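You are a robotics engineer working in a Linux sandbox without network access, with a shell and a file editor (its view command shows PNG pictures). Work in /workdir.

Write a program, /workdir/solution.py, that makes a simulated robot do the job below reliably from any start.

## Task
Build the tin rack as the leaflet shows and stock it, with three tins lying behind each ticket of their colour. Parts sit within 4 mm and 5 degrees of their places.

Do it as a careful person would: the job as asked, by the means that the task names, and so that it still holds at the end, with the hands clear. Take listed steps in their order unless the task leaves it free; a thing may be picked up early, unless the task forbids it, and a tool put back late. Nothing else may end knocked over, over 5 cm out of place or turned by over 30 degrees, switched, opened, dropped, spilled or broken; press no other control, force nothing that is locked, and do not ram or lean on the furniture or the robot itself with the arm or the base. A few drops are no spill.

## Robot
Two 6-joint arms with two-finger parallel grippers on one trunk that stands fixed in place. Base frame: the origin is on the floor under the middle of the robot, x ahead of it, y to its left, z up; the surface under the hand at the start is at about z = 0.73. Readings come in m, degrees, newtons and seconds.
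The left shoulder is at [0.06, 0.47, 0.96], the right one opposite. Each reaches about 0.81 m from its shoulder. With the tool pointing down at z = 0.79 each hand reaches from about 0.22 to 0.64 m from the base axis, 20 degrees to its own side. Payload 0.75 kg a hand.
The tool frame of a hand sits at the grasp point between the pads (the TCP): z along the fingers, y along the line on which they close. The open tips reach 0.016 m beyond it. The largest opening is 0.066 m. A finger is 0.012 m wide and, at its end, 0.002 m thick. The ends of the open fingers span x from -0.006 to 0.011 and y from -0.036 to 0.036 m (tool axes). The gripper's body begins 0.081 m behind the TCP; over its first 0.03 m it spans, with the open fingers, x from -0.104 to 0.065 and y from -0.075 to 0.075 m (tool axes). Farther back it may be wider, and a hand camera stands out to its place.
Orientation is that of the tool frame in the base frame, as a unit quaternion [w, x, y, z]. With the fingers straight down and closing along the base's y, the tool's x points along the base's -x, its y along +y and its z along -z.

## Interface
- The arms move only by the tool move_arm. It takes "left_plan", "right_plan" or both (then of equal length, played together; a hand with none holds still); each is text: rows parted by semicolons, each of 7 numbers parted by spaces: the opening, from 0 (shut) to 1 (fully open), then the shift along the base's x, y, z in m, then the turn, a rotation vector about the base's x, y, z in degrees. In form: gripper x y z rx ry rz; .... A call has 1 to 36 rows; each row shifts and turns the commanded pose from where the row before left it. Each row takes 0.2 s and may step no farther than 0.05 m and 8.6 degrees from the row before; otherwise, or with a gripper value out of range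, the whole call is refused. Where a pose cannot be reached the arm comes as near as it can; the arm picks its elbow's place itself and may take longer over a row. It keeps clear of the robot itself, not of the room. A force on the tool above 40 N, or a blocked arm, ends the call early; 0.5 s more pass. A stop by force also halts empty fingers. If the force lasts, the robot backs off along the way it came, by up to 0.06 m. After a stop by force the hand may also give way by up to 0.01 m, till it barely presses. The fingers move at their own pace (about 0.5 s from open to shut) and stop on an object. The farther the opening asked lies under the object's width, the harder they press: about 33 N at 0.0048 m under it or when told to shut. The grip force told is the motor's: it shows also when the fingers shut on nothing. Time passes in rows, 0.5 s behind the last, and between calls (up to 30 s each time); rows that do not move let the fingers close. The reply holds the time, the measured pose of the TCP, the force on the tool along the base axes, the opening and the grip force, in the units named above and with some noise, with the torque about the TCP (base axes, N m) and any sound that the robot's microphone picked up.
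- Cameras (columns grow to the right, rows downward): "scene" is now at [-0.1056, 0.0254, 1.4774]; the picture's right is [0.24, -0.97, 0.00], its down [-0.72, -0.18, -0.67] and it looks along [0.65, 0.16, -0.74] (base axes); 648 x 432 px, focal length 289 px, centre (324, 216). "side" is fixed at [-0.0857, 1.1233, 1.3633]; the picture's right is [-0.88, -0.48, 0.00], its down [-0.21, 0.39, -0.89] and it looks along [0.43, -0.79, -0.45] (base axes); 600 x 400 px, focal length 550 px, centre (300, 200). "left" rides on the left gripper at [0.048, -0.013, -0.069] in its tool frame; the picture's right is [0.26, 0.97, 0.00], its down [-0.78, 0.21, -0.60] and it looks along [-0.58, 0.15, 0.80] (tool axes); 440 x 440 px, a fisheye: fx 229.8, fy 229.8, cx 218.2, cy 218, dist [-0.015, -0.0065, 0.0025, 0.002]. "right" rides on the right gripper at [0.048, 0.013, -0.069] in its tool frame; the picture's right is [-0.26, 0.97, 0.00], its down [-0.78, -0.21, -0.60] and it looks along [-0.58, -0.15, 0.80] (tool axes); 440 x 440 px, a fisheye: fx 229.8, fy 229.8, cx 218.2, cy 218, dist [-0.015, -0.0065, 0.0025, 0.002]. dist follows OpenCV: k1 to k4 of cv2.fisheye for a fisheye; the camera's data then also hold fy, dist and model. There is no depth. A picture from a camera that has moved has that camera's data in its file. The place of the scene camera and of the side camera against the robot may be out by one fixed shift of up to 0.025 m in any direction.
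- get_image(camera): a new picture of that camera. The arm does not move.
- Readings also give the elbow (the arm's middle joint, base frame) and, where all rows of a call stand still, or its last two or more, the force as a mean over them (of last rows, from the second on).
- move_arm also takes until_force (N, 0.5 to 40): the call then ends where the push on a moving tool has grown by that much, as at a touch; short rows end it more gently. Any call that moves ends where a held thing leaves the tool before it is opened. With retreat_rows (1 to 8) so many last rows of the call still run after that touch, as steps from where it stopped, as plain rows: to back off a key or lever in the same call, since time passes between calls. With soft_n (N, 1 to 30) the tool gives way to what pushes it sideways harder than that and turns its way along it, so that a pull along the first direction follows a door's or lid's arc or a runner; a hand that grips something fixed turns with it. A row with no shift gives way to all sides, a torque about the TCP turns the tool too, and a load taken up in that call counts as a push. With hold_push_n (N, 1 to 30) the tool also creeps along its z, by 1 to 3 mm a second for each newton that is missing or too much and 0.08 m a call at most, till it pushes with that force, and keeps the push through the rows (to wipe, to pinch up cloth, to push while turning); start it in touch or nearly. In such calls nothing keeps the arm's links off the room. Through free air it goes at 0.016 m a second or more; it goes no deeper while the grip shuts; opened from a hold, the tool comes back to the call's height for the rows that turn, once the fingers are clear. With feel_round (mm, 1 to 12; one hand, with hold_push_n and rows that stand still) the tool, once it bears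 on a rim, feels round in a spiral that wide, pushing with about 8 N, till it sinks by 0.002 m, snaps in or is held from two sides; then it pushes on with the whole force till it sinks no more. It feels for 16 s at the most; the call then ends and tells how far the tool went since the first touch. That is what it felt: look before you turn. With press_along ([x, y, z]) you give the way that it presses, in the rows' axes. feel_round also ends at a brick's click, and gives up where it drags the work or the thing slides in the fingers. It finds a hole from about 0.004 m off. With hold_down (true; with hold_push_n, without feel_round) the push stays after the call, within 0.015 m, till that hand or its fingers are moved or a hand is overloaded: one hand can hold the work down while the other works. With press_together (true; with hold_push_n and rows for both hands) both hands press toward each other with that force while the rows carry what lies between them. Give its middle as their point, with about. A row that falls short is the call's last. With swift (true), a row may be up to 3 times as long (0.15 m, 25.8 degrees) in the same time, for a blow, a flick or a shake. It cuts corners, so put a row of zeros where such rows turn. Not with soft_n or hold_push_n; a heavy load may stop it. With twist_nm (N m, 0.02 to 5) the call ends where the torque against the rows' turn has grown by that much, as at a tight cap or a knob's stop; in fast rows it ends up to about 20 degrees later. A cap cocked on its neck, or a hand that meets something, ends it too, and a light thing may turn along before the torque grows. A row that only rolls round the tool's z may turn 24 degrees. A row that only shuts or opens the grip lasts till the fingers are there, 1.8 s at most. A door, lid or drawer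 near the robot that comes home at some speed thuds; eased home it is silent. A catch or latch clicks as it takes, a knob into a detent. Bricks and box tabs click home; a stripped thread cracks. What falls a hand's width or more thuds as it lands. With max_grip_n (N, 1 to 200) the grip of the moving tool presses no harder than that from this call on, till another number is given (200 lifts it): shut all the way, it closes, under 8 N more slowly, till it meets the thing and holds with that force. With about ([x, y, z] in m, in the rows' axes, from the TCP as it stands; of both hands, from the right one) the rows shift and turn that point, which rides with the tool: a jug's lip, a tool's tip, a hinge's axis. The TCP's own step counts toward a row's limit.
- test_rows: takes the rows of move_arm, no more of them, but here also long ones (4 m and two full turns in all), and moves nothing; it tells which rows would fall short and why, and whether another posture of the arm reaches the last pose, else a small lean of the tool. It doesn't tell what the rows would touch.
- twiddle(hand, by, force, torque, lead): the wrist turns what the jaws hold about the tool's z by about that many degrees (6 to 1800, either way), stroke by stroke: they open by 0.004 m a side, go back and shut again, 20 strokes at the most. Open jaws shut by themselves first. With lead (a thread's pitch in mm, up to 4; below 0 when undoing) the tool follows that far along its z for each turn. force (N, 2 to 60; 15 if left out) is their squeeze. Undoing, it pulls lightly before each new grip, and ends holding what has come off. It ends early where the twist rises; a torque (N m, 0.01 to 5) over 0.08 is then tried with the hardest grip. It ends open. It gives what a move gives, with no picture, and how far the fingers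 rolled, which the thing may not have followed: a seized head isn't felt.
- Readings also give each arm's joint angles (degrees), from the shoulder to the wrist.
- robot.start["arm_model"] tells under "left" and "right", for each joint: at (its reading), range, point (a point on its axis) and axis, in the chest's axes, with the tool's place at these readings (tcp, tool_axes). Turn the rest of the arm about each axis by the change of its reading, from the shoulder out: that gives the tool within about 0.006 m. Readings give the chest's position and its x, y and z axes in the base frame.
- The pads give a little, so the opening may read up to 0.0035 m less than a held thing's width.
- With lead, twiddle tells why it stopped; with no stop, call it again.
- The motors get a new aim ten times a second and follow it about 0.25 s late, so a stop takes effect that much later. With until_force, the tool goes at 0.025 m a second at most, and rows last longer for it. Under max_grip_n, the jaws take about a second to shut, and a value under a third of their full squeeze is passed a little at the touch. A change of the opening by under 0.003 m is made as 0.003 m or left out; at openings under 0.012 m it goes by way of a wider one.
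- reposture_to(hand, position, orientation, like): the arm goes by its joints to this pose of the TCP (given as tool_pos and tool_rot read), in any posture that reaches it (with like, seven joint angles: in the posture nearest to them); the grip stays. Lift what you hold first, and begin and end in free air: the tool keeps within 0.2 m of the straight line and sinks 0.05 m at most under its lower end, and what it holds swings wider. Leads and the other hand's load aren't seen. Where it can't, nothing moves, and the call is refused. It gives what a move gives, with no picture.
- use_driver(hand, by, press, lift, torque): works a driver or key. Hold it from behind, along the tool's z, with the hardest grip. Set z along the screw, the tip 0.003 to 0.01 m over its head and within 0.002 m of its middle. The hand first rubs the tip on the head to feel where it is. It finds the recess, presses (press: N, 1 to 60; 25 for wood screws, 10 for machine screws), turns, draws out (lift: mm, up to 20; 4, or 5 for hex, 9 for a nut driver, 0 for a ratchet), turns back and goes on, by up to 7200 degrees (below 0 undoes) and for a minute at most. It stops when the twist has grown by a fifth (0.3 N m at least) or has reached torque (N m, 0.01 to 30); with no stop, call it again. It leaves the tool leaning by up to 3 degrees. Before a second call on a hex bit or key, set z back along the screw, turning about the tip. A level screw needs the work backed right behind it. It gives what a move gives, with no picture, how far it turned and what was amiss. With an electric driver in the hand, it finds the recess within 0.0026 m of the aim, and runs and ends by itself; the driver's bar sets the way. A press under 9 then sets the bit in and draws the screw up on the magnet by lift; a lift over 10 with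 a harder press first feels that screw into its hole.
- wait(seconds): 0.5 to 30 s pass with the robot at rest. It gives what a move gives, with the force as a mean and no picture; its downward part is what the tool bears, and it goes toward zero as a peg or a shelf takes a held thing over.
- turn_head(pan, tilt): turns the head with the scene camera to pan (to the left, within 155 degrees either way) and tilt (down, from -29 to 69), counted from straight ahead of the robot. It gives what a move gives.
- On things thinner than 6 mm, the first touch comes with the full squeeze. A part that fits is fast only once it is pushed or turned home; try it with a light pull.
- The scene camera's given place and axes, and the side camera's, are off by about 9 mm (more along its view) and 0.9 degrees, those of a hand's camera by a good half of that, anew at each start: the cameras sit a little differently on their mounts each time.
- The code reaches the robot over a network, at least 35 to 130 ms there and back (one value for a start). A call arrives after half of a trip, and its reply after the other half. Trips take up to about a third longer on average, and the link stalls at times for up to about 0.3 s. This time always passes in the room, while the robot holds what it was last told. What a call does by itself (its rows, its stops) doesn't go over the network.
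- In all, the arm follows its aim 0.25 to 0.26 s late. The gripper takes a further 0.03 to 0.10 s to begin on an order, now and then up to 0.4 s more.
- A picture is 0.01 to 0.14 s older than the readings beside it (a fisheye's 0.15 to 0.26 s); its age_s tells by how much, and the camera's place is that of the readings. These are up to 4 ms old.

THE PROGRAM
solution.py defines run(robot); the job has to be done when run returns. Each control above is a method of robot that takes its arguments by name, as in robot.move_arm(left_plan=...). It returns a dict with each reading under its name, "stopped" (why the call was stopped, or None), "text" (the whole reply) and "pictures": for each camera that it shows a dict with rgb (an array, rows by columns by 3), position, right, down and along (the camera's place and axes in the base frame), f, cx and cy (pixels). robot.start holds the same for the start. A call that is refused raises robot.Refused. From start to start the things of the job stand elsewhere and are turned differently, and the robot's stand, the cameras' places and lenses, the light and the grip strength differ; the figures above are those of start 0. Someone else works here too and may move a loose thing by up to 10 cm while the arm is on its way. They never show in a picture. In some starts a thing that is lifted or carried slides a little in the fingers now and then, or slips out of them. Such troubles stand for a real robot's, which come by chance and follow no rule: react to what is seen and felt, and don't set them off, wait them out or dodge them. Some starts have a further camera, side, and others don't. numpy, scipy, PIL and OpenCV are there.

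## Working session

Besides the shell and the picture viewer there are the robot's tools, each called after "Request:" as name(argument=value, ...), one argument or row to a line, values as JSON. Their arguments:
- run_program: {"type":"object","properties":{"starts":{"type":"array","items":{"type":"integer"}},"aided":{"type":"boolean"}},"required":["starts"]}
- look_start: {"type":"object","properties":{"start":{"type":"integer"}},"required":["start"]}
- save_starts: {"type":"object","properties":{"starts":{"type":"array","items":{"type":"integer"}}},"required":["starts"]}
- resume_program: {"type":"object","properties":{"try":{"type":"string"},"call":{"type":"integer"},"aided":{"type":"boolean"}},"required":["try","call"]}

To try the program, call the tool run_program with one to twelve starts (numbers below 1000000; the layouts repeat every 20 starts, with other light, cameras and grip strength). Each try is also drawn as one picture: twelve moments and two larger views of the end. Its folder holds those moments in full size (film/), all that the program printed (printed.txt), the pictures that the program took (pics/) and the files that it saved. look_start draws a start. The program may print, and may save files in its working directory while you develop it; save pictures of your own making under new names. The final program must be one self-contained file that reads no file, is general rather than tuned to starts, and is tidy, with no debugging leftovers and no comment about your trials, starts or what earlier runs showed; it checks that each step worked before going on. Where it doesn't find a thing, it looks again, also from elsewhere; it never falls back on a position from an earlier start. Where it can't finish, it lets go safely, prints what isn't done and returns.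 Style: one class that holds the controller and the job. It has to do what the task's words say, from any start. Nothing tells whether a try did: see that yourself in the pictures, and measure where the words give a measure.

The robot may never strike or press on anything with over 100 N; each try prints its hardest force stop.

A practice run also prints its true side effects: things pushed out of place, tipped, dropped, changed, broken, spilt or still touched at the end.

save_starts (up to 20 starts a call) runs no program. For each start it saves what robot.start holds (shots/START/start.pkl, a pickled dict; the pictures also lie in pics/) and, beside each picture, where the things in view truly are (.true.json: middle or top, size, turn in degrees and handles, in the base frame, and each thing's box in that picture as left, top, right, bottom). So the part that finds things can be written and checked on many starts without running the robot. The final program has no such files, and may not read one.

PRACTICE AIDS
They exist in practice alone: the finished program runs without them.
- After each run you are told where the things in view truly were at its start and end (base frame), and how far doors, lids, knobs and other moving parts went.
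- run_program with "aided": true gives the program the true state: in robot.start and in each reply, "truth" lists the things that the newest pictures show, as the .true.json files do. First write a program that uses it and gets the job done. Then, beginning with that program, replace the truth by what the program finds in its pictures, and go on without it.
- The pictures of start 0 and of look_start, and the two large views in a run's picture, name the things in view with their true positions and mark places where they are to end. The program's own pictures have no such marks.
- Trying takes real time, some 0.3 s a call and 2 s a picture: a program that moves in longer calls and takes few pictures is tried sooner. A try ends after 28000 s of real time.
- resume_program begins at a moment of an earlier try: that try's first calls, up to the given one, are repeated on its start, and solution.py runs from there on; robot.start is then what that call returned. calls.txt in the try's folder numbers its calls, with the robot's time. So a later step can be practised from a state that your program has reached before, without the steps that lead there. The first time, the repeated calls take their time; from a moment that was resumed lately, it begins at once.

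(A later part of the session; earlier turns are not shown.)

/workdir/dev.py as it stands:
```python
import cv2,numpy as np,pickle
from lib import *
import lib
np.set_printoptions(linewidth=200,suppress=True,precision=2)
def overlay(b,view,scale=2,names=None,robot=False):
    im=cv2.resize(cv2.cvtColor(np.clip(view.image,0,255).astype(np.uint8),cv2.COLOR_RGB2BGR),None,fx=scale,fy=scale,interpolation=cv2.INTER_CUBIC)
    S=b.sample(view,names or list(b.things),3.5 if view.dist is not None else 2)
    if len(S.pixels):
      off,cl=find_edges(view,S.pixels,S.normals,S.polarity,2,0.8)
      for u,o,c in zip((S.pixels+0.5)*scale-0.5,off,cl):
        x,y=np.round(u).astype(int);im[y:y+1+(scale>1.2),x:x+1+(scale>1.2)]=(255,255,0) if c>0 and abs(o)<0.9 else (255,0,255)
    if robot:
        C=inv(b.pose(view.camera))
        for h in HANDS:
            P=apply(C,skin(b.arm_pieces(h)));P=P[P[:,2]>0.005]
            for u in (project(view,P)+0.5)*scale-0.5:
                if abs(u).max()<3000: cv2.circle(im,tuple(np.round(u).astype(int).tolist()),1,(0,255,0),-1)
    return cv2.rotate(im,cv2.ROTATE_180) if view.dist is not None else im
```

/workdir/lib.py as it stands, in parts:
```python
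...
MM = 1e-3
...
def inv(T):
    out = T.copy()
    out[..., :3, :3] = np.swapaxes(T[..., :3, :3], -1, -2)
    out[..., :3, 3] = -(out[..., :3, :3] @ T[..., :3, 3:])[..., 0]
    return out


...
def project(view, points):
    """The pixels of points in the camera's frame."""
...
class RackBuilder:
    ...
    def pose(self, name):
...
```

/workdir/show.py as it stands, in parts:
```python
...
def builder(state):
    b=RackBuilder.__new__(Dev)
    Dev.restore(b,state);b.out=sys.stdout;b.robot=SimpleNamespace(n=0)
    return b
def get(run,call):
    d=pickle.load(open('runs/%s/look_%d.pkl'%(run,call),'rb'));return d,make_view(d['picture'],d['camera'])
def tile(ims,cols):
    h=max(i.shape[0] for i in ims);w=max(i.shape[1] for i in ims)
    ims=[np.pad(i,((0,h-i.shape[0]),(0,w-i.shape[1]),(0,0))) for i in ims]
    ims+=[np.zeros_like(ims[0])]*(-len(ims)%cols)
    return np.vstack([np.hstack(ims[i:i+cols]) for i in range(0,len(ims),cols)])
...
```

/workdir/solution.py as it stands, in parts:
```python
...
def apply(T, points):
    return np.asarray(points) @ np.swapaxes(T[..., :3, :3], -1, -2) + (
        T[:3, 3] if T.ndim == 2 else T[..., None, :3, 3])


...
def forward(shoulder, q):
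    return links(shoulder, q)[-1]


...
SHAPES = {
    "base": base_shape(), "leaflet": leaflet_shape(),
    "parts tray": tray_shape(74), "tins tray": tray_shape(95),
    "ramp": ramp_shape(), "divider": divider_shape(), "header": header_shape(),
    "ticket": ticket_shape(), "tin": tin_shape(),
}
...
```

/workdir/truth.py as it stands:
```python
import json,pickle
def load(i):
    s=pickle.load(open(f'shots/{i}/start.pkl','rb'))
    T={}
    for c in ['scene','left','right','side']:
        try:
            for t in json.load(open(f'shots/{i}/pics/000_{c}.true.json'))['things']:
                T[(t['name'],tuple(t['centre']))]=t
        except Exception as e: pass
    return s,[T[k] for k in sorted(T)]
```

```bash
cd /workdir; cat src/30_vision.py; cat src/x_dev.py src/x_full.py
```

```text
# ---------------------------------------------------------------- pictures

DIRECTIONS = 12
TABLE_WOOD = np.array([160.0, 123, 76])


def make_view(picture, camera):
    image = cv2.GaussianBlur(picture["rgb"].astype(np.float32), (0, 0), 0.6)
    centre, dist = np.array([picture["cx"], picture["cy"]]), picture.get("dist")
    rows, columns = np.mgrid[:image.shape[0], :image.shape[1]]
    usable = np.zeros(image.shape[:2], bool)
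    usable[4:-4, 4:-4] = True
    if dist is not None:
        usable &= np.hypot(columns - centre[0], rows - centre[1]) < picture["f"]
    return SimpleNamespace(camera=camera, image=image, usable=usable, focal=picture["f"],
                           centre=centre, dist=dist, maps={})


def camera_pose(picture):
    T = shift(*picture["position"])
    T[:3, :3] = Rotation.from_matrix(np.c_[picture["right"], picture["down"], picture["along"]]).as_matrix()
    return T


def project(view, points):
    """The pixels of points in the camera's frame."""
    if view.dist is None:
        return points[..., :2] / np.maximum(points[..., 2:], 1e-3) * view.focal + view.centre
    radius = np.hypot(points[..., 0], points[..., 1]) + 1e-12
    angle = np.arctan2(radius, points[..., 2])
    scale = view.focal * angle * np.polyval([*view.dist[::-1], 1], angle ** 2) / radius
    return points[..., :2] * scale[..., None] + view.centre


def pixel_index(view, pixels):
    height, width = view.usable.shape
    index = np.rint(pixels).astype(int)
    return np.clip(index[..., 1], 0, height - 1), np.clip(index[..., 0], 0, width - 1)


def hidden(eye, points, planes, growth):
    """Which points lie behind one of the convex solids, each grown by its amount."""
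    if not len(points):
        return np.zeros(0, bool)
    at_eye = planes[..., :3] @ eye + planes[..., 3] - growth[:, None]
    at_point = (points @ planes[..., :3].reshape(-1, 3).T).reshape(len(points), *at_eye.shape)
    at_point += planes[..., 3] - growth[:, None]
    i, j = np.nonzero(~((at_point > 0) & (at_eye > 0)).any(2))
    a, b = at_eye[j], at_point[i, j]
    crossing = a / np.where(a == b, 1e-12, a - b)
    through = np.where(a > 0, crossing, 0).max(1) < np.where(b > 0, crossing, 1).min(1)
    return np.bincount(i[through], minlength=len(points)) > 0


def edge_samples(view, shape, T, step):
    """Points along the edges that would show of a shape at pose T in the camera's frame."""
    E = shape.edges
    a, middle, b = (project(view, apply(T, E[:, :3] + s * (E[:, 3:6] - E[:, :3]))) for s in (0, 0.5, 1))
    length = np.linalg.norm(a - middle, axis=1) + np.linalg.norm(b - middle, axis=1)
    count = np.minimum(length / step + np.arange(len(E)) * 0.618 % 1, 200 / step).astype(int)
    which = np.repeat(np.arange(len(E)), count)
    share = (np.arange(len(which)) - np.repeat(np.cumsum(count) - count, count) + 1) / (count[which] + 1)
    E = E[which]
    along = E[:, 3:6] - E[:, :3]
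    points = E[:, :3] + along * share[:, None]
    pixels = project(view, apply(T, points))
    tangent = unit(project(view, apply(T, points + 0.01 * along)) - pixels)
    normals = np.c_[-tangent[:, 1], tangent[:, 0]]
    w1, w2 = (np.sum((project(view, apply(T, points + E[:, k:k + 3])) - pixels) * normals, 1) for k in (6, 9))
    keep = np.where(w1 * w2 > 0, np.maximum(abs(w1), abs(w2)) > 1.5,
                    (np.minimum(abs(w1), abs(w2)) > 2.2) & (E[:, 13] == 0))
    keep &= view.usable[pixel_index(view, pixels)]
    return points[keep], normals[keep], (-E[:, 12] * np.sign(w1))[keep], E[keep, 14].astype(int)


def find_edges(view, pixels, normals, polarity, reach, spread):
    """How far along its normal each sample's edge lies in the picture, and how clear it is."""
    offsets = np.arange(-reach - 1, reach + 1.01, 0.5)
    tangents = np.c_[normals[:, 1], -normals[:, 0]]
    strips = []
    for side in (-1.3, 0, 1.3):
        grid = ((pixels + side * tangents)[:, None] + normals[:, None] * offsets[:, None]).astype(np.float32)
        strips.append(cv2.remap(view.image, grid[..., 0], grid[..., 1], cv2.INTER_CUBIC,
                                borderMode=cv2.BORDER_REPLICATE))
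    profile = sum(strips) / 3
    level = profile.mean((1, 2))[:, None] + 30
    slope = profile[:, 2:] - profile[:, :-2]
    size = np.linalg.norm(slope, axis=2) / level
    sideways = np.linalg.norm(strips[2] - strips[0], axis=2)[:, 1:-1] / 2.6 / level
    allowed = (slope.sum(2) * polarity[:, None] >= 0) & (sideways < 0.45 * size) & (size > 0.03)
    inner = size[:, 1:-1]
    peak = (inner >= size[:, :-2]) & (inner > size[:, 2:]) & allowed[:, 1:-1]
    clear = peak * inner / (inner + 0.08)
    best = (clear * np.exp(-0.5 * (offsets[2:-2] / spread) ** 2)).argmax(1)
    rows = np.arange(len(best))
    before, top, after = (size[rows, best + k] for k in range(3))
    fraction = np.clip(0.5 * (before - after) / np.minimum(before - 2 * top + after, -1e-9), -0.5, 0.5)
    return offsets[best + 2] + 0.5 * fraction, clear[rows, best]


def edge_maps(view, blur):
    """For each direction, how near an edge of that direction is to each pixel."""
    if not view.maps:
        light = np.log(cv2.GaussianBlur(view.image, (0, 0), 0.7) + 25)
        gx, gy = (cv2.Sobel(light, cv2.CV_32F, *order, scale=1 / 8) for order in ((1, 0), (0, 1)))
        xx, yy, xy = (gx * gx).sum(2), (gy * gy).sum(2), (gx * gy).sum(2)
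        strength = (xx + yy) / (xx + yy + 0.05 ** 2) * view.usable
        doubled = np.arctan2(2 * xy, xx - yy)
        view.maps[0] = [(strength * np.exp(4 * (np.cos(doubled - 2 * np.pi * k / DIRECTIONS) - 1))).astype(np.float32)
                        for k in range(DIRECTIONS)]
    if blur not in view.maps:
        kernel = np.ones((2 * int(0.7 * blur) + 1,) * 2, np.uint8)
        soft = [cv2.GaussianBlur(cv2.dilate(m, kernel), (0, 0), 0.6 * blur) for m in view.maps[0]]
        view.maps[blur] = np.array(soft)
    return view.maps[blur]


def direction_index(normals):
    return np.rint(np.arctan2(normals[:, 1], normals[:, 0]) / np.pi * DIRECTIONS).astype(int) % DIRECTIONS


def overall(matches):
    """The count of edge points and the share of them that matched, over several things."""
    counts, shares = np.array(list(matches.values())).T
    return counts.sum(), counts @ shares / max(counts.sum(), 1)


def filling(view, likeness, pixels):
    """How far the inside of an outline, given by its pixels, has the wanted colour."""
    inside = pixels + 0.35 * (pixels.mean(-2, keepdims=True) - pixels)
    return np.minimum(likeness[pixel_index(view, inside)].mean(-1) + 0.15, 1)


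def colour_maps(image, wood):
    """How well each pixel fits each colour, given the colour of the table's wood."""
    balanced = image * (np.array([0.70, 0.54, 0.33]) / wood) ** 0.6 / np.max(wood) ** 0.4 * 0.87
    hue, saturation, value = cv2.split(cv2.cvtColor(balanced.astype(np.float32), cv2.COLOR_RGB2HSV))

    def tinted(middle, width):
        away = (hue - middle + 180) % 360 - 180
        return np.exp(-(away / width) ** 4) * np.clip(4 * saturation - 0.6, 0, 1) * np.clip(12 * value - 0.8, 0, 1)

    maps = {"red": tinted(358, 17), "green": tinted(105, 38), "teal": tinted(172, 22), "blue": tinted(222, 26)}
    light = np.clip((value - 0.48) / 0.14, 0, 1)
    maps["brown"] = tinted(22, 14) * (1 - light * np.clip((hue - 25) / 6, 0, 1))
    maps["wood"] = tinted(37, 16) * light * (1 - maps["brown"])
    maps["white"] = np.clip((0.36 - saturation) / 0.15, 0, 1) * light
    maps["not teal"] = 1 - maps["teal"]
    maps["label"] = np.maximum.reduce([maps[colour] for colour in LANES])
    return maps


# ---------------------------------------------------------------- collisions

NEAR = 0.03


def solids(things):
    """The convex solids of (name, shape, pose) triples, with their bounding boxes."""
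    middles = np.vstack([apply(T, shape.bounds.mean(1)) for _, shape, T in things])
    halves = np.vstack([np.ptp(shape.bounds, axis=1) / 2 @ abs(T[:3, :3]).T for _, shape, T in things])
    return SimpleNamespace(
        planes=np.vstack([shape.planes @ inv(T) for _, shape, T in things]),
        names=np.array([name for name, shape, _ in things for _ in shape.planes]),
        low=middles - halves - NEAR, high=middles + halves + NEAR)


def skin(things):
    return np.vstack([apply(T, shape.skin) for _, shape, T in things])


def clearance(points, obstacles):
    """The least distance from each cloud of points to the solids, up to NEAR; below zero inside them."""
    flat = points.reshape(-1, 3)
    x, y, z = np.ascontiguousarray(flat.T)
    gaps = np.full(len(flat), NEAR)
    near = ((obstacles.low < (x.max(), y.max(), z.max())) & (obstacles.high > (x.min(), y.min(), z.min()))).all(1)
    for planes, low, high in zip(obstacles.planes[near], obstacles.low[near], obstacles.high[near]):
        i = np.flatnonzero((z < high[2]) & (x > low[0]) & (x < high[0]) & (y > low[1]) & (y < high[1]))
        gaps[i] = np.minimum(gaps[i], (planes[:, :3] @ flat[i].T + planes[:, 3:]).max(0))
    return gaps.reshape(points.shape[:-1]).min(-1)


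# ---------------------------------------------------------------- grasps

def make_grasps(shape):
    """The ways to hold a part: tool poses in its frame, their costs, and which two fit on it together."""
    poses, costs = [], []
    for x, z, cost in shape.pads:
        lever = x - shape.middle[0] / MM
        for yaw, pitch in ((yaw, pitch) for yaw in (0, 180) for pitch in shape.pitches):
            poses.append(hand_pose((x * MM, 0, z * MM), yaw, pitch) @ shift(*-PAD))
            costs.append(cost + (lever * shape.weight / 90) ** 2 + (lever / 110) ** 2 + 0.4 * (pitch / 60) ** 2)
    body = skin([("", PALM, np.eye(4)), ("", LENS, shift(*LENS_PLACE))])
    free = clearance(apply(np.array(poses), body), solids([("", shape, np.eye(4))])) > 8 * MM
    poses, costs = np.array(poses)[free], np.array(costs)[free]
    balls = np.array([(x, side * (y + shape.width / 2 * (z > -60)), z, r)
                      for x, y, z, r in HAND_BALLS for side in (-1, 1)]) * MM
    first, second = (apply(T @ poses, balls[:, :3]).reshape(-1, 3) for T in (np.eye(4), shape.turnover))
    reach = np.tile(balls[:, 3], len(poses)) + 2 * MM
    apart = [(cdist(centres, second) > balls[:, 3:] + reach).reshape(len(balls), len(poses), -1).all((0, 2))
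             for centres in first.reshape(len(poses), -1, 3)]
    return SimpleNamespace(poses=poses, costs=costs, apart=np.array(apart))


def rolled(grasps, angle):
    """The grasps with the hand leant sideways about the pads, by degrees."""
    pads = shift(*np.moveaxis(apply(grasps, PAD[None])[..., 0, :], -1, 0))
    return pads @ turn(0, np.asarray(angle) * DEG) @ inv(pads) @ grasps


def raised(T, height):
    return shift(z=height) @ T


def approach(tool):
    """Where the hand waits before it takes hold, and where it goes after letting go."""
    return raised(tool, 0.03) @ shift(z=-0.025)


# ---- development only
import pickle, time, copy, os
np.set_printoptions(linewidth=200, suppress=True, precision=1)
STATE = ('covariance', 'frames', 'arms', 'things', 'seated', 'head', 'random')
fmt = lambda d: '%s%s' % (d[:3] * 1e3, d[3:] / DEG)


class Counted:
    def __init__(s, robot, n=0):
        s.r = robot; s.start = robot.start; s.Refused = robot.Refused; s.n = n
    def __getattr__(s, k):
        f = getattr(s.r, k)
        def g(**kw):
            s.n += 1
            return f(**kw)
        return g


class Dev(RackBuilder):
    def __init__(s, robot):
        super().__init__(Counted(robot)); s.moves = []; s.notes = []; s.pics = 0; s.t0 = time.process_time(); s.out = open('dev.txt', 'w', buffering=1)
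    def say(s, *a):
        print('[%d %.0f]' % (s.robot.n, s.reply['t']), *a, file=s.out)
    def state(s):
        d = {k: getattr(s, k) for k in STATE}
        d['things'] = {n: SimpleNamespace(**{**vars(t), 'shape': None}) for n, t in s.things.items()}
        d['views'] = {n: SimpleNamespace(camera=v.camera, focal=v.focal, centre=v.centre, dist=v.dist) for n, v in s.views.items()}
        d['reply'] = {k: v for k, v in s.reply.items() if k != 'pictures'}
        return d
    def restore(s, d):
        for k, v in copy.deepcopy(d).items(): setattr(s, k, v)
        for t in s.things.values(): t.shape = SHAPES[t.kind]
        for n, v in getattr(s, 'views', {}).items():
            s.views[n] = make_view(dict(rgb=np.zeros((440, 440, 3) if v.dist is not None else (432, 648, 3)), cx=v.centre[0], cy=v.centre[1], dist=v.dist, f=v.focal), v.camera)
    def mark(s, tag):
        pickle.dump(s.state(), open('state_%d.pkl' % s.robot.n, 'wb')); s.say('MARK', tag)
    def take_picture(s, camera):
        r = s.robot.get_image(camera=camera); s.picture = r['pictures'][camera]; s.truth = r.get('truth')
        real = s.robot; s.robot = SimpleNamespace(get_image=lambda camera: r)
        v = super().take_picture(camera); s.robot = real
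        return v
    def study(s, view, single=()):
        s.pics += 1; before = copy.deepcopy(s.state()); C = s.pose(view.camera); t = time.process_time()
        old = {n: s.frames[n].local for n in (*single, 'base')}
        super().study(view, single)
        pickle.dump(dict(before=before, after=s.state(), picture=s.picture, camera=view.camera, single=single, matches=view.matches, call=s.robot.n, truth=s.truth), open('look_%d.pkl' % s.robot.n, 'wb'))
        f = lambda d: '%s%s' % (d[:3] * 1e3, d[3:] / DEG)
        s.say('look', view.camera.split()[0], '%.1fs' % (time.process_time() - t), 'cam', f(difference(C, s.pose(view.camera))),
              ' '.join('%s:%d/%.2f' % (n.replace(' ', ''), c, m) for n, (c, m) in view.matches.items() if c >= 25 and (m < 0.5 or n == 'base') or n in single),
              *[n + f(to_step(inv(old[n]) @ s.frames[n].local)) for n in old if abs(to_step(inv(old[n]) @ s.frames[n].local)).max() > 6e-4], 'off ' + fmt(s.offset(*s.way)) if s.way else '')
    def take_reply(s, r):
        super().take_reply(r)
        extra = [l for l in r['text'].split('\n') if l.split(':')[0] not in r and l.strip()]
        if r['stopped'] or extra: s.say('TEXT', r['stopped'], extra)
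    def drive(s, hand, path, pace=1.0, touching=False):
        a = s.arms[hand]; q0 = a.angles; lag = a.lag; goal = path[-1] - a.error
        ok = super().drive(hand, path, pace, touching)
        e = difference(forward(a.shoulder, goal), forward(a.shoulder, a.angles))
        s.moves.append(dict(hand=hand, q0=q0, path=np.array(path) - a.error, cmd=inverse(a.shoulder, a.aim)[0], q=a.angles, lag=lag, local=s.frames[a.held].local if a.held else None, shoulder=a.shoulder, touching=touching, held=a.held, pace=pace, force=s.reply[hand + '_contact_force'], call=s.robot.n))
        s.say(hand[0], 'touch' if touching else 'move', (s.pose(hand)[:3, 3] * 1e3).round().astype(int), 'err', e[:3] * 1e3, e[3:] / DEG, 'F', np.array(s.reply[hand + '_contact_force']), 'gap %.1f' % (a.gap * 1e3), '' if ok else 'FAILED', 'off ' + fmt(s.offset(*s.way)) if s.way and a.held else '')
        return ok
    def describe(s, G):
        p = apply(G, PAD) * 1e3
        return 'u%.1f y%.1f z%.1f p%.1f%s' % (*p, np.degrees(np.arctan2(G[0, 2], -G[2, 2])), 'f' if G[1, 1] < 0 else '')
    def take(s, hand, name, grasp, roll, *a):
        s.say('TAKE', hand, name, s.describe(grasp), 'roll', roll); ok = super().take(hand, name, grasp, roll, *a)
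        s.say('took' if ok else 'MISSED', 'gap %.1f force %.0f' % (s.arms[hand].gap * 1e3, s.reply[hand + '_finger_force']), s.describe(inv(s.frames[name].local)) if ok else ''); return ok
    def place(s, hand, name, seat, way):
        s.say('PLACE', hand, name, s.describe(inv(s.frames[name].local))); s.way = (name, way); r = super().place(hand, name, seat, way); s.way = None; return r
    way = None
    def find_again(s, name, *g):
        s.mark('search ' + name); old = s.pose(name); ok = super().find_again(name, *g)
        s.say('FOUND' if ok else 'NOT FOUND', name, 'moved', fmt(difference(old, s.pose(name))), 'at', fmt(to_step(s.pose(name)))); s.notes.append('search %s@%d%s' % (name, s.robot.n, '' if ok else ' FAILED')); return ok
    def best_fit(s, view, name, poses):
        r = super().best_fit(view, name, poses); s.say('best fit %.1f' % r[0], fmt(to_step(s.pose(s.frames[name].parent) @ r[1][0][0][name]))); return r
    def slide(s, name, move, handle):
        s.mark('slide'); T = s.pose(name); s.say('SLIDE', name, fmt(to_step(T)), 'by', fmt(to_step(move)), handle); ok = super().slide(name, move, handle)
        s.say('SLID', ok, fmt(to_step(inv(T) @ s.pose(name)))); s.notes.append('slide %s@%d' % (name, s.robot.n)); return ok
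    def find_in_hand(s, view, name):
        old = s.describe(inv(s.frames[name].local)); super().find_in_hand(view, name); s.say('INHAND', name, old, '->', s.describe(inv(s.frames[name].local))); s.notes.append('inhand %s@%d' % (name, s.robot.n))
    def lose(s, hand, name):
        s.say('LOST', name); s.notes.append('slip %s@%d' % (name, s.robot.n)); super().lose(hand, name)
    def check_rack(s):
        s.mark('check'); before = dict(s.seated); ok = super().check_rack()
        s.say('CHECK', ok, [n for n in before if n not in s.seated])
        for n, T in before.items(): s.say('  final', n, fmt(s.offset(n, T)))
        return ok
    def bring(s, name, seat):
        s.mark('bring %s to y=%d' % (name, seat[1, 3] * 1e3)); t = s.reply['t']
        try: super().bring(name, seat)
        finally: s.say('DONE' if name in s.seated else 'NOT DONE', name, fmt(s.offset(name, seat)), '%.0fs' % (s.reply['t'] - t))
    def finish(s):
        pickle.dump(s.moves, open('moves.pkl', 'wb')); s.mark('end')
        print('cpu %.0f pics %d' % (time.process_time() - s.t0, s.pics), *s.notes)


def run(robot):
    b = Dev(robot)
    try:
        b.work()
        print('all done')
    except RuntimeError as e:
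        print('gave up:', e); b.say('GAVE UP', e)
        for c in ('left', 'right', 'scene'): b.look(c)
    finally:
        b.leave(); b.finish()
```

```bash
cd /workdir; cat src/50_look.py
```

```text
    # ------------------------------------------------------------ looking

    def take_picture(self, camera):
        picture = self.robot.get_image(camera=camera)["pictures"][camera]
        if camera == "scene":
            self.head = camera_pose(picture)
        return make_view(picture, camera + " camera")

    def screens(self, camera):
        """All that can hide something from a camera."""
        own_lens = camera.replace("camera", "lens")
        pieces = self.thing_pieces() + self.arm_pieces("left") + self.arm_pieces("right")
        screens = solids([piece for piece in pieces if piece[0] != own_lens])
        robot = 8 * MM if camera == "scene camera" else 1.5 * MM
        growth = {"finger": robot, "base": -0.4 * MM, "leaflet": 5 * MM}
        screens.growth = np.array([growth.get(name, 0.6 * MM if name in self.things else 3 * robot)
                                   for name in screens.names])
        return screens

    def in_sight(self, eye, name, points, screens):
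        """Which points of a thing, given in the base frame, nothing hides from the eye."""
        if not len(points):
            return np.zeros(0, bool)
        low, high = np.minimum(points.min(0), eye), np.maximum(points.max(0), eye)
        near = ((screens.low + NEAR / 2 < high) & (screens.high - NEAR / 2 > low)).all(1) | (screens.names == name)
        growth = np.where(screens.names == name, -0.4 * MM, screens.growth)
        return ~hidden(eye, points, screens.planes[near], growth[near])

    def sample(self, view, names, step):
        """The things' visible edge points, and how their pixels move with the filter's states."""
        camera, screens = self.pose(view.camera), self.screens(view.camera)
        to_camera, camera_moves = inv(camera), self.sensitivity(view.camera)
        rows = []
        for number, name in enumerate(names):
            T = self.pose(name)
            points, normals, polarity, groups = edge_samples(view, self.things[name].shape, to_camera @ T, step)
            keep = self.in_sight(camera[:3, 3], name, apply(T, points), screens)
            points = apply(T, points[keep])
            local = apply(to_camera, points)
            pixels = project(view, local)
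            slope = np.stack([(project(view, local + 1e-5 * axis) - pixels) / 1e-5 for axis in camera[:3, :3]], -1)
            motion = np.concatenate([slope, np.cross(points[:, None], slope)], -1)
            rows.append((pixels, normals[keep], polarity[keep], groups[keep] + 1000 * number,
                         np.linalg.norm(local, axis=1), motion @ (self.sensitivity(name) - camera_moves)))
        fields = ("pixels", "normals", "polarity", "groups", "distance", "motion")
        return SimpleNamespace(**{field: np.concatenate(column) for field, column in zip(fields, zip(*rows))})

    def fit_roughly(self, view, names, memory):
        """Searches the likely changes of the estimate for the one that lays most edges on the picture's."""
        change = np.zeros(len(self.covariance))
        found = self.sample(view, names, 9)
        if len(found.pixels) < 6:
            return change
        values, vectors = np.linalg.eigh(self.covariance)
        root = vectors * np.sqrt(np.maximum(values, 0))
        moves = (found.motion @ root).reshape(-1, len(change)) / np.sqrt(len(found.pixels))
        power, modes = np.linalg.eigh(moves.T @ moves)
        blur = min(np.sqrt(power.sum()) / 2.2, 9)
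        if blur < 0.6:
            return change
        count = min(10, np.sum(power > 0.1))
        basis, best, scatter = root @ modes[:, -count:], np.zeros(count), np.eye(count) * 1.2
        for level in [b for b in (8, 5, 3, 2) if b < 1.3 * blur] + [1.2]:
            pick = self.random.permutation(len(found.pixels))[:300]
            maps, directions = edge_maps(view, level), direction_index(found.normals[pick])
            slope, origin = (found.motion[pick] @ basis).reshape(-1, count), best
            for _ in range(3 if level == 1.2 else 2):
                tries = best + self.random.standard_normal((1200, count)) @ scatter.T
                pixels = found.pixels[pick] + ((tries - origin) @ slope.T).reshape(len(tries), -1, 2)
                scores = maps[(directions, *pixel_index(view, pixels))].mean(1) - 0.004 * (tries ** 2).sum(1)
                elite = tries[np.argsort(-scores)[:40]]
                best = elite.mean(0)
                scatter = np.linalg.cholesky(1.5 * np.atleast_2d(np.cov(elite.T)) + 1e-3 * np.eye(count))
            change = basis @ best
            self.correct(memory, change)
            if level > 2:
                found = self.sample(view, names, 9)
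                if len(found.pixels) < 6:
                    break
        return change

    def fit_finely(self, view, names, memory, change):
        """An iterated Kalman update by the edges found near the expected ones."""
        size = len(change)
        for reaches in (((4, 1.8), (3, 1.3)), ((2, 1.0), (2, 0.8), (2, 0.8))):
            found, origin = self.sample(view, names, 5), change
            if not len(found.pixels):
                return change, self.covariance, {name: (0, 0.0) for name in names}
            slope = np.einsum("ni,nij->nj", found.normals, found.motion)
            groups, member = np.unique(found.groups, return_inverse=True)
            members = np.equal.outer(np.arange(len(groups)), member).astype(float)
            shared = members @ (0.25 ** 2 + (0.3 * MM * view.focal / found.distance) ** 2) / members.sum(1)
            for reach, width in reaches:
                pixels = found.pixels + found.motion @ (change - origin)
                offsets, clear = find_edges(view, pixels, found.normals, found.polarity, reach, width)
                weights = 3 * clear / (1 + (offsets / (0.7 * width)) ** 2) ** 2
                rows = np.c_[slope, offsets + slope @ change]
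                sums = members @ (rows * weights[:, None])
                normal = (rows.T * weights) @ rows - (sums.T / (members @ weights + 1 / shared)) @ sums
                covariance = np.linalg.solve(np.eye(size) + self.covariance @ normal[:-1, :-1], self.covariance)
                change = covariance @ normal[:-1, -1]
            self.correct(memory, change)
        hits, owner = (clear > 0) & (abs(offsets) < 0.9), found.groups // 1000
        matches = {name: (int(np.sum(owner == k)), hits[owner == k].sum() / max(np.sum(owner == k), 1))
                   for k, name in enumerate(names)}
        return change, (covariance + covariance.T) / 2, matches

    def fit(self, view, names):
        """Corrects the estimate by those things that match the picture; tells each one's match."""
        memory = self.remember()
        change = self.fit_roughly(view, names, memory)
        change, covariance, matches = self.fit_finely(view, names, memory, change)
        good = [name for name in names if matches[name][0] >= 6 and matches[name][1] >= GOOD_MATCH]
        if good and any(matches[name][0] >= 12 for name in names if name not in good):
            change, covariance, _ = self.fit_finely(view, good, memory, change)
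        if sum(matches[name][0] for name in good) >= 12:
            self.covariance = covariance
        else:
            self.correct(memory, 0 * change)
        return matches

    def fit_widely(self, view, name, names, plain, gain):
        """Fits things; if less than the plain share matches, tries whether a shift of their bearer gains points."""
        hand, before = self.holder(name), self.snapshot()
        leeway = (SLIDE, self.pads_on(hand, name)) if hand else (NUDGE, np.eye(4))
        best, kept = self.fit(view, names), self.snapshot()
        for scale in (3, 8, 8):
            count, share = overall(best)
            if count < 12 or share >= plain:
                break
            self.go_back(before)
            self.loosen(name, scale * leeway[0], leeway[1])
            matches = self.fit(view, names)
            new_count, new_share = overall(matches)
            if (new_share >= max(0.5, share + 0.15) and new_count * new_share >= count * share + gain
                    and self.coloured(view, name) > 0.7):
                best, kept = matches, self.snapshot()
        self.go_back(kept)
        return best

    def read_colours(self, view, name):
        """The share of a tin's or ticket's visible label that has each colour."""
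        camera = self.pose(view.camera)
        points = apply(self.pose(name), self.things[name].shape.spots)
        index = pixel_index(view, project(view, apply(inv(camera), points)))
        keep = view.usable[index] & self.in_sight(camera[:3, 3], name, points, self.screens(view.camera))
        if keep.sum() < 3:
            return dict.fromkeys(LANES, 0.0)
        maps = colour_maps(view.image[index][None, keep], TABLE_WOOD)
        return {colour: float(maps[colour].mean()) for colour in LANES}

    def look(self, camera, *single):
        """Takes a picture and corrects the estimate by it; the named things are fitted one by one."""
        view = self.views[camera] = self.take_picture(camera)
        self.study(view, single)
        return view

    def study(self, view, single=()):
        """Fits the base and each tray with what stands on it, the plainest to see first; notes what is amiss."""
        to_camera = inv(self.pose(view.camera))
        families, sizes = {}, {}
        for name, thing in self.things.items():
            root, T = self.frames[name].parent or name, to_camera @ self.pose(name)
            if name in (*single, "leaflet") or root in HANDS or thing.doubtful or self.things[root].doubtful:
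                continue
            if view.dist is None or np.linalg.norm(T[:3, 3]) < 0.48:
                size = len(edge_samples(view, thing.shape, T, 9)[0])
                if size:
                    families.setdefault(root, []).append(name)
                    sizes[root] = sizes.get(root, 0) + size * (3 if name == "base" else 1)
        view.matches = {}
        for root in sorted(families, key=sizes.get, reverse=True):
            matches = self.fit_widely(view, root, families[root], 0.45, 20)
            view.matches.update(matches)
            self.note_misses(root, matches)
        for name in single:
            view.matches.update(self.fit_widely(view, name, [name], 0.75, 5))
        for name, (count, share) in view.matches.items():
            thing = self.things[name]
            if thing.kind in ("tin", "ticket") and count >= 6 and share >= GOOD_MATCH:
                for colour, amount in self.read_colours(view, name).items():
                    thing.votes[colour] += amount

    def note_misses(self, root, matches):
        """Doubts a whole family, or one of its loose members, that fails to show in two pictures running."""
        loose = {name: match for name, match in matches.items() if name not in (root, *self.seated)}
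        total, share = overall(matches)
        for name, (count, share) in {**(loose if share > GOOD_MATCH else {}), root: (total / 3, share)}.items():
            thing = self.things[name]
            if count >= 25:
                thing.misses = thing.misses + 1 if share < 0.3 else 0
                thing.doubtful = thing.misses >= 2

    def search_table(self, view, members, xs, ys, yaws):
        """The place on the table where a group of (shape, pose) shows its colours best, and how well."""
        camera = self.pose(view.camera)
        ground = np.array(cuboid(np.linspace(0.3, 0.7, 20), np.linspace(-0.4, 0.4, 30), [TABLE]))
        red, green, blue = view.image[pixel_index(view, project(view, apply(inv(camera), ground)))].T
        wooden = (red > 1.05 * green) & (green > 1.1 * blue) & (green > 0.68 * red)
        if wooden.sum() < 30:
            return None, 0.0
        maps = colour_maps(view.image, np.median(np.c_[red, green, blue][wooden], 0))
        screens = solids([("", shape, T) for shape, T in members])
        eye = camera[:3, 3] - (np.mean(xs), np.mean(ys), TABLE)
        patches = {}
        for shape, T in members:
            points = apply(T, shape.spots)
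            covered = hidden(eye, points, screens.planes, np.full(len(screens.planes), -0.4 * MM))
            for point, colour in zip(points[~covered], np.array(shape.colours)[~covered]):
                patches.setdefault((id(shape), colour), []).append(point)
        places = np.array(cuboid(xs, ys, [TABLE]))
        best = (None, 0.0)
        for yaw in yaws:
            shares = {}
            for key, points in patches.items():
                turned = apply(turn(2, yaw * DEG), points[::len(points) // 48 + 1])
                index = pixel_index(view, project(view, apply(inv(camera), places[:, None] + turned)))
                shares[key] = (maps[key[1]] * view.usable)[index].mean(1) + 0.1
            bounded = (shares.pop((id(members[0][0]), "not teal"), 1.1) - 0.1) ** 1.5
            weights = [min(len(patches[key]), 48) for key in shares]
            scores = (np.exp(np.average(np.log([*shares.values()]), 0, weights)) - 0.1) * bounded
            if scores.max() > best[1]:
                best = (shift(*places[scores.argmax()]) @ turn(2, yaw * DEG), scores.max())
        return best

    def find_on_table(self, view, name):
        """Searches the table for the base, a tray with what it holds, or the leaflet behind the base."""
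        members = [(SHAPES[name], np.eye(4))] + [(SHAPES[kind], T) for kind, T in KIT.get(name, ())]
        xs = np.arange(0.33, 0.72, 0.015)
        if name == "leaflet":
            xs = self.pose("base")[0, 3] + np.arange(0.13, 0.4, 0.015)
        close = np.arange(-0.018, 0.019, 0.004)
        best = (None, 0.0)
        for ys in np.split(np.arange(-40, 40) * 0.015, 4):
            T, score = self.search_table(view, members, xs, ys, range(-24, 25, 8))
            if score > 0.2:
                yaws = np.arctan2(T[1, 0], T[0, 0]) / DEG + np.arange(-8, 9, 2)
                best = max(best, self.search_table(view, members, T[0, 3] + close, T[1, 3] + close, yaws),
                           key=lambda found: found[1])
        return best

    def tie_to_scene_camera(self, name):
        """Gives a thing found in the scene picture that camera's error, along its line of sight."""
        T, eye = self.pose(name), self.pose("scene camera")[:3, 3]
        ray = T[:3, 3] - eye
        onto_table = np.eye(3) - np.outer(ray / ray[2], (0, 0, 1))
        moves = (adjoint(shift(*-T[:3, 3])) @ self.sensitivity("scene camera"))[:3]
        F, start = np.eye(len(self.covariance)), self.frames[name].index.start
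        F[start:start + 3] += T[:3, :3].T @ onto_table @ moves
        self.covariance = F @ self.covariance @ F.T

    def find_kit(self):
        """Finds the base, the trays and the leaflet with the scene camera, turning the head if need be."""
        for head in (None, (0, 50), (20, 45), (-20, 45)):
            if head:
                self.take_reply(self.robot.turn_head(pan=head[0], tilt=head[1]))
            view = self.take_picture("scene")
            for name in ("base", *KIT, "leaflet"):
                if name in self.things or (name != "base" and "base" not in self.things):
                    continue
                T, score = self.find_on_table(view, name)
                if score > 0.35:
                    self.add_thing(name, name, None, T, spread((5, 5, 0.2), (0.03, 0.03, 1.5)))
                    self.tie_to_scene_camera(name)
                    for kind, local in KIT.get(name, ()):
                        self.add_thing(f"{kind} {len(self.things)}", kind, name, local,
                                       spread((1.0, 0.6, 0.3), (0.3, 0.2, 0.5)))
            if all(name in self.things for name in ("base", *KIT, "leaflet")):
                self.study(view)
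                return
        if not all(name in self.things for name in ("base", *KIT)):
            raise RuntimeError("the base or a tray is not to be seen")
```

```bash
cd /workdir; export OMP_NUM_THREADS=1 OPENBLAS_NUM_THREADS=1; cat show.py | head -60; cat > t_height.py <<'E'
import pickle,glob,numpy as np,sys
import solution as S
rows={}
for f in sorted(glob.glob('runs/%s_start*/moves.pkl'%sys.argv[1])):
    for m in pickle.load(open(f,'rb')):
        if m['held'] and m['pace']==0.85:
            kind=m['held'].split()[0]
            T=S.forward(m['shoulder'],np.vstack([m['q0'],m['path']]))@m['local']
            z=np.array([S.apply(t,S.SHAPES[kind].skin)[:,2].min() for t in T])-0.73
            rows.setdefault(kind,[]).append((z[0],z.max(),z[-1],z.mean(),len(z)))
for k,v in rows.items():
    v=np.array(v); v[:,:4]*=1e3
    print(k,len(v),'start,max,end,mean,len  median',np.median(v,0).round(),'p90',np.percentile(v,90,axis=0).round())
E
python t_height.py 014; grep -h -B1 -A0 "LOST" runs/01[1-4]*/dev.txt | grep move | cut -c1-90; grep -h "FOUND \(ramp\|tin\)" runs/011_start3/dev.txt runs/01[2-4]*/dev.txt | cut -c1-140
```

```text
"""show.py RUN out.png scale call...  : overlays of looks (suffix b = state before)"""
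import sys,glob
from dev import *
from truth import load
def builder(state):
    b=RackBuilder.__new__(Dev)
    Dev.restore(b,state);b.out=sys.stdout;b.robot=SimpleNamespace(n=0)
    return b
def get(run,call):
    d=pickle.load(open('runs/%s/look_%d.pkl'%(run,call),'rb'));return d,make_view(d['picture'],d['camera'])
def tile(ims,cols):
    h=max(i.shape[0] for i in ims);w=max(i.shape[1] for i in ims)
    ims=[np.pad(i,((0,h-i.shape[0]),(0,w-i.shape[1]),(0,0))) for i in ims]
    ims+=[np.zeros_like(ims[0])]*(-len(ims)%cols)
    return np.vstack([np.hstack(ims[i:i+cols]) for i in range(0,len(ims),cols)])
if __name__=='__main__':
    run,scale=sys.argv[1],float(sys.argv[2]);ims=[]
    for c in sys.argv[3:]:
        raw=c.endswith('r');rob=c.endswith('g')
        d,v=get(run,int(c.rstrip('brg')));b=builder(d['before' if c.endswith('b') else 'after'])
        if raw:
            im=cv2.resize(cv2.cvtColor(d['picture']['rgb'],cv2.COLOR_RGB2BGR),None,fx=scale,fy=scale,interpolation=cv2.INTER_CUBIC)
            if v.dist is not None: im=cv2.rotate(im,cv2.ROTATE_180)
        else: im=overlay(b,v,scale,robot=rob)
        im=np.ascontiguousarray(im);cv2.putText(im,c+' '+d['camera'][0],(3,18),0,0.6,(255,255,255),2);ims.append(im)
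    cv2.imwrite('v/s.png',tile(ims,max(1,min(len(ims),int(1800/ims[0].shape[1])))))
ramp 44 start,max,end,mean,len  median [ 35. 173.  46. 116.  42.] p90 [127. 241. 137. 145.  56.]
divider 47 start,max,end,mean,len  median [ 51. 149.  45. 115.  44.] p90 [ 59. 238.  48. 148.  57.]
header 16 start,max,end,mean,len  median [ 51. 150. 134. 132.  20.] p90 [138. 235. 141. 178.  52.]
ticket 33 start,max,end,mean,len  median [ 39. 128.  93. 101.  23.] p90 [ 40. 143.  99. 107.  61.]
tin 133 start,max,end,mean,len  median [ 34. 170. 121. 115.  28.] p90 [171. 253. 165. 176.  39.]
[315 623] r move [ 447 -184  880] err [ -11.9 -286.4    1.4] [-14.9   3.1  23.4] F [ 1.   
[384 820] r move [ 514 -188  869] err [  14.6 -148.8  -11.4] [-0.9  6.4  1.6] F [-2.2 -1.1
[31 71] l move [448 322 871] err [-73.4 190.2  60.3] [ -0.5 -10.7 -74.8] F [-2.8  1.3 -1.7
[50 112] l move [360 434 859] err [-174.2  291.4   49.3] [  -3.4   -1.1 -105.6] F [ 3.  -0
[267 521] l move [385 -30 884] err [ -85.  -256.1   12. ] [-0.6 -0.3  0.2] F [-4.2  5.  -1
[53 121] l move [318 216 934] err [-48.7 147.9   7.2] [  0.4  -5.5 -86.1] F [-1.9  0.7 -2.
[34 95] FOUND ramp 3 moved [ -2.9   1.5 -31.7][ 0.1 -0.1  0.1] at [389.9 371.8 734.3][  0.5  -0.5 -90. ]
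[50 128] FOUND ramp 2 moved [ 69.8 -12.1   0.4][ 0.2 -0.4 -1.6] at [376.4 355.1 734.4][  0.4  -0.1 -91.4]
[283 632] FOUND tin 12 moved [  0.5  -2.1 -39.3][ 0.1 12.5 -0.6] at [ 298.6 -187.3  760.3][ -2.2   1.6 -87.8]
[363 805] FOUND tin 16 moved [ -1.4   2.1 -36.9][-1.  -0.5 -0.3] at [ 388.5 -261.6  761.4][  0.7  -1.1 -87.9]
[48 115] FOUND ramp 2 moved [ 56.8 -16.7   0. ][-0.1 -0.3 -0.8] at [410.3 400.2 734.2][  0.2  -0.3 -90.8]
[69 171] FOUND ramp 4 moved [-0.3 -0.6  0.6][ 0.1 -0.3 -0. ] at [441.6 353.8 735. ][  0.5  -0.3 -89. ]
[320 655] FOUND tin 13 moved [ 0.4 30.2  0. ][-0.4  0.2 -0.5] at [ 352.8 -178.   761.2][ -0.4  -0.3 -92.1]
[36 99] FOUND ramp 3 moved [ -43.5   15.9 -102.4][  1.8   4.4 -11.2] at [401.4 365.4 734.1][  0.2  -0.  -89.5]
[55 141] FOUND ramp 2 moved [ -6.8   4.8 -90.7][ 2.3 -2.7 15.9] at [358.  460.5 733.9][  0.1   0.  -89.7]
[273 539] FOUND tin 12 moved [ -42.   -41.5 -116.8][ 0.5 -2.2  1.4] at [342.8 -71.3 760.5][  2.2  -1.7 -87. ]
[325 650] FOUND tin 17 moved [ -0.5  -2.2 -40.2][-0.6  0.9  0.2] at [ 438.  -260.5  760.3][ -0.2  -0.2 -86.9]
[64 156] FOUND ramp 3 moved [-0.3 12.6  1.3][-0.3 -0.1 -0.1] at [439.4 417.3 735.6][  0.1  -0.5 -90.3]
[89 248] FOUND ramp 4 moved [ 22.9 -19.7  -0. ][ 0.4 -0.   0.6] at [540.1 396.6 734.3][  0.4   0.1 -89.8]
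[75 181] FOUND ramp 3 moved [-60.8   3.7   0.8][0.  0.  4.9] at [435.2 314.5 734.8][ -0.    0.  -86.2]
[438 872] FOUND tin 20 moved [ -0.9  -1.8 -36. ][0.2 0.1 0. ] at [ 518.5 -254.5  759.7][  0.5   0.3 -92.5]
[529 1100] FOUND tin 18 moved [ -0.7   1.3 -37. ][-0.5  0.7 -0.6] at [ 551.2 -225.3  760.2][ -0.3  -0.2 -92.7]
[58 142] FOUND ramp 2 moved [  37.1    7.1 -129.9][-46.3  73.9 -21.3] at [331.  254.2 763.6][-73.7  40.3 -52.4]
```

```bash
cd /workdir; export OMP_NUM_THREADS=1 OPENBLAS_NUM_THREADS=1; grep -n "ticket" runs/014_start61/dev.txt | cut -c1-150 | head -40
```

```text
203:[186 378] MARK bring ticket 5 to y=-81
204:[186 378] TAKE left ticket 5 u0.0 y0.0 z30.0 p10.0 roll 0
206:[188 382] look left 0.2s cam [0.4 0.4 0.1][-0.2  0.   0.1] base:78/0.85 ticket5:27/0.81 ticket 5[-0.1  0.1 -0. ][-0.  -0.  -0.1] base[-0.3 -0.  -0
210:[192 386] look left 0.3s cam [-0.5  0.7 -0.6][-0.1  0.   0. ] base:70/0.89 ticket5:29/0.97 ticket 5[-0.5  0.  -0.1][ 0.1  0.  -0.2] 
211:[192 386] PLACE left ticket 5 u0.4 y0.0 z29.5 p9.9
213:[194 391] look left 0.3s cam [-0.5  0.6 -0.2][ 0.1 -0.2  0.2] base:53/0.87 ticket5:30/0.87 ticket 5[-0.4 -0.   0. ][-0.   0.3 -0.1] off [-2.   1.3
216:[198 404] look right 0.3s cam [-0.3  0.3  0.5][-0.1  0.   0. ] base:140/0.69 ticket5:27/0.81 ticket 5[-0.4 -0.  -0.3][ 0.  -0.4  0.1] off [-1.1  1
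217:[199 404] look left 0.2s cam [-0.1 -0.4 -0. ][ 0.1 -0.  -0.1] base:48/0.96 ticket5:29/0.90 ticket 5[ 0.4 -0.1  0.3][-0.1 -0.  -0. ] off [-1.3  1. 
222:[205 412] look right 0.5s cam [-0.   0.   0.1][-0. -0. -0.] base:141/0.66 ticket5:19/0.74 ticket 5[-0.1 -0.6  0.3][ 0.2 -0.1  0. ] off [-0.7  0.1 
223:[206 412] look left 0.2s cam [ 0.1 -0.   0. ][-0.  -0.1  0. ] base:54/0.93 ticket5:20/0.80 ticket 5[-0.1  0.1 -0.1][ 0.  -0.1 -0.2] off [-0.6  0.2
224:[206 412] DONE ticket 5 [ 0.  0. -0.][ 0. -0.  0.] 34s
225:[206 412] MARK bring ticket 7 to y=0
226:[206 412] TAKE left ticket 7 u0.0 y0.0 z30.0 p0.0 roll 0
228:[208 417] look left 0.9s cam [-0.2  0.5 -0.6][-0.1  0.  -0. ] base:41/1.00 partstray:31/0.48 ticket7:22/0.64 ticket 7[-0.6  1.  -0. ][-0.  0.  0.]
232:[212 423] look left 0.3s cam [0.7 0.2 0.3][-0.1 -0.1  0.1] base:43/0.95 partstray:28/0.43 ticket7:27/0.96 ticket 7[-2.  -0.  -0.7][ 0.  -0.  -0.1]
233:[212 423] PLACE left ticket 7 u2.3 y0.0 z30.1 p-0.0
235:[214 428] look left 0.3s cam [-0.5  0.8 -0.5][ 0.1 -0.   0.1] base:93/0.76 ticket7:27/0.96 ticket 7[-0.4 -0.   0.2][-0.   0.2 -0. ] off [-0.3  2. 
238:[218 441] look right 0.5s cam [ 0.1 -0.   0.6][ 0.1  0.1 -0. ] base:139/0.94 ticket7:20/0.95 ticket 7[ 0.7  0.  -0.2][ 0.  -0.2 -0.1] off [-0.9 -0
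239:[219 441] look left 0.5s cam [ 0.2 -0.3 -0. ][-0.  -0.1 -0. ] base:90/0.66 ticket7:27/0.63 ticket 7[-0.3 -0.1 -0.1][-0.2 -0.3 -0.1] off [-0.6 -0.6
244:[225 450] look right 0.5s cam [-0.1 -0.2  0. ][ 0. -0.  0.] base:140/0.91 tin12:26/0.35 ticket7:14/0.93 ticket 7[-0.2  0.4  0.1][-0.   0.3 -0.1] o
245:[226 450] look left 0.2s cam [-0.3 -0.3  0.1][-0.  -0.1  0. ] base:97/0.65 ticket7:16/0.81 ticket 7[ 0.1 -0.7  0.3][ 0.1 -0.1 -0. ] off [ 0.1  0.3
246:[226 450] DONE ticket 7 [ 0. -0. -0.][ 0. -0.  0.] 38s
247:[226 450] MARK bring ticket 6 to y=81
248:[226 450] TAKE left ticket 6 u0.0 y0.0 z30.0 p0.0 roll 0
250:[228 455] look left 0.2s cam [-0.4  0.1 -0.1][-0.2 -0.  -0. ] base:53/0.91 ticket6:21/0.86 
254:[232 460] look left 0.2s cam [-0.   0.5 -0.2][-0.1 -0.   0. ] base:48/0.96 ticket6:27/0.93 ticket 6[-0.7  0.  -0.3][ 0.1  0.1 -0.1] 
255:[232 460] PLACE left ticket 6 u1.6 y0.0 z30.9 p0.3
257:[234 465] look left 0.3s cam [-0.5  0.5 -0. ][ 0.  -0.1  0.1] base:72/0.99 ticket6:27/0.93 ticket 6[-0.1 -0.1  0.2][-0.1 -0.1 -0. ] off [-0.   0.8
260:[237 469] look right 0.3s cam [-0.  -0.2  0.4][ 0.   0.1 -0.1] base:133/0.97 ticket6:21/0.86 ticket 6[ 0.7  0.  -0.7][-0.   0.2 -0.1] off [ 0.3 -1
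261:[238 469] look left 0.3s cam [ 0.1 -0.4 -0.4][ 0.   0.  -0.1] base:71/0.97 ticket6:27/0.81 ticket 6[-0.4  0.1  0.4][ 0.  -0.3  0. ] off [ 0.3 -1.3
266:[244 478] look right 0.3s cam [-0.1  0.   0. ][-0. -0.  0.] base:132/0.98 ticket6:14/0.93 ticket 6[0.6 0.4 0.1][0. 0. 0.] base[-0.5  0.4 -0. ][-0.
267:[245 478] look left 0.3s cam [ 0.   0.3 -0. ][ 0.  -0.  -0.1] base:72/0.96 ticket6:13/0.77 ticket 6[-0.1 -0.1  0.1][ 0.1  0.  -0.1] off [0.1 0.  0
268:[245 478] DONE ticket 6 [ 0. -0. -0.][ 0. -0.  0.] 28s
305:[277 548] look left 0.9s cam [-0.2  0.3 -0.8][-0.1 -0.2  0. ] base:98/0.87 ticket6:31/0.35 tin15:77/0.53 tin 15[ 2.9  0.  -0.3][ 0.  -1.1  0. ] of
488:[429 833]   final ticket 5 [-0.3  0.1 -0.3][ 0.1 -0.1 -0.1]
489:[429 833]   final ticket 7 [-0.2  0.4 -0.1][0.1 0.1 0.1]
490:[429 833]   final ticket 6 [-0.1  0.4 -0.4][-0.1  0.1  0.1]
```

```bash
cd /workdir; export OMP_NUM_THREADS=1 OPENBLAS_NUM_THREADS=1; cat > t_rect.py <<'E'
import sys
from show import *
ims=[]
for a in sys.argv[1:]:
    run,c,name=a.split(':');name=name.replace('_',' ')
    d,v=get(run,int(c));b=builder(d['after'])
    T=inv(b.pose(v.camera))@b.pose(name)
    side=np.sign(inv(T)[1,3])
    xs,zs=np.meshgrid(np.linspace(-26,26,312),np.linspace(42,-6,288))
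    P=np.stack([xs,0*xs+side,zs],-1)*MM
    px=project(v,apply(T,P.reshape(-1,3))).reshape(*xs.shape,2).astype(np.float32)
    im=cv2.remap(cv2.cvtColor(d['picture']['rgb'],cv2.COLOR_RGB2BGR),px[...,0],px[...,1],cv2.INTER_CUBIC)
    cv2.putText(im,'%s %+d'%(c,side),(3,14),0,0.5,(255,255,255),1);ims.append(im)
cv2.imwrite('v/s.png',tile(ims,4))
E
python t_rect.py 014_start61:192:ticket_5 014_start61:198:ticket_5 014_start61:212:ticket_7 014_start61:218:ticket_7 014_start61:232:ticket_6 014_start61:237:ticket_6 014_start61:234:ticket_6 014_start61:188:ticket_5
```

```text
(no output)
```

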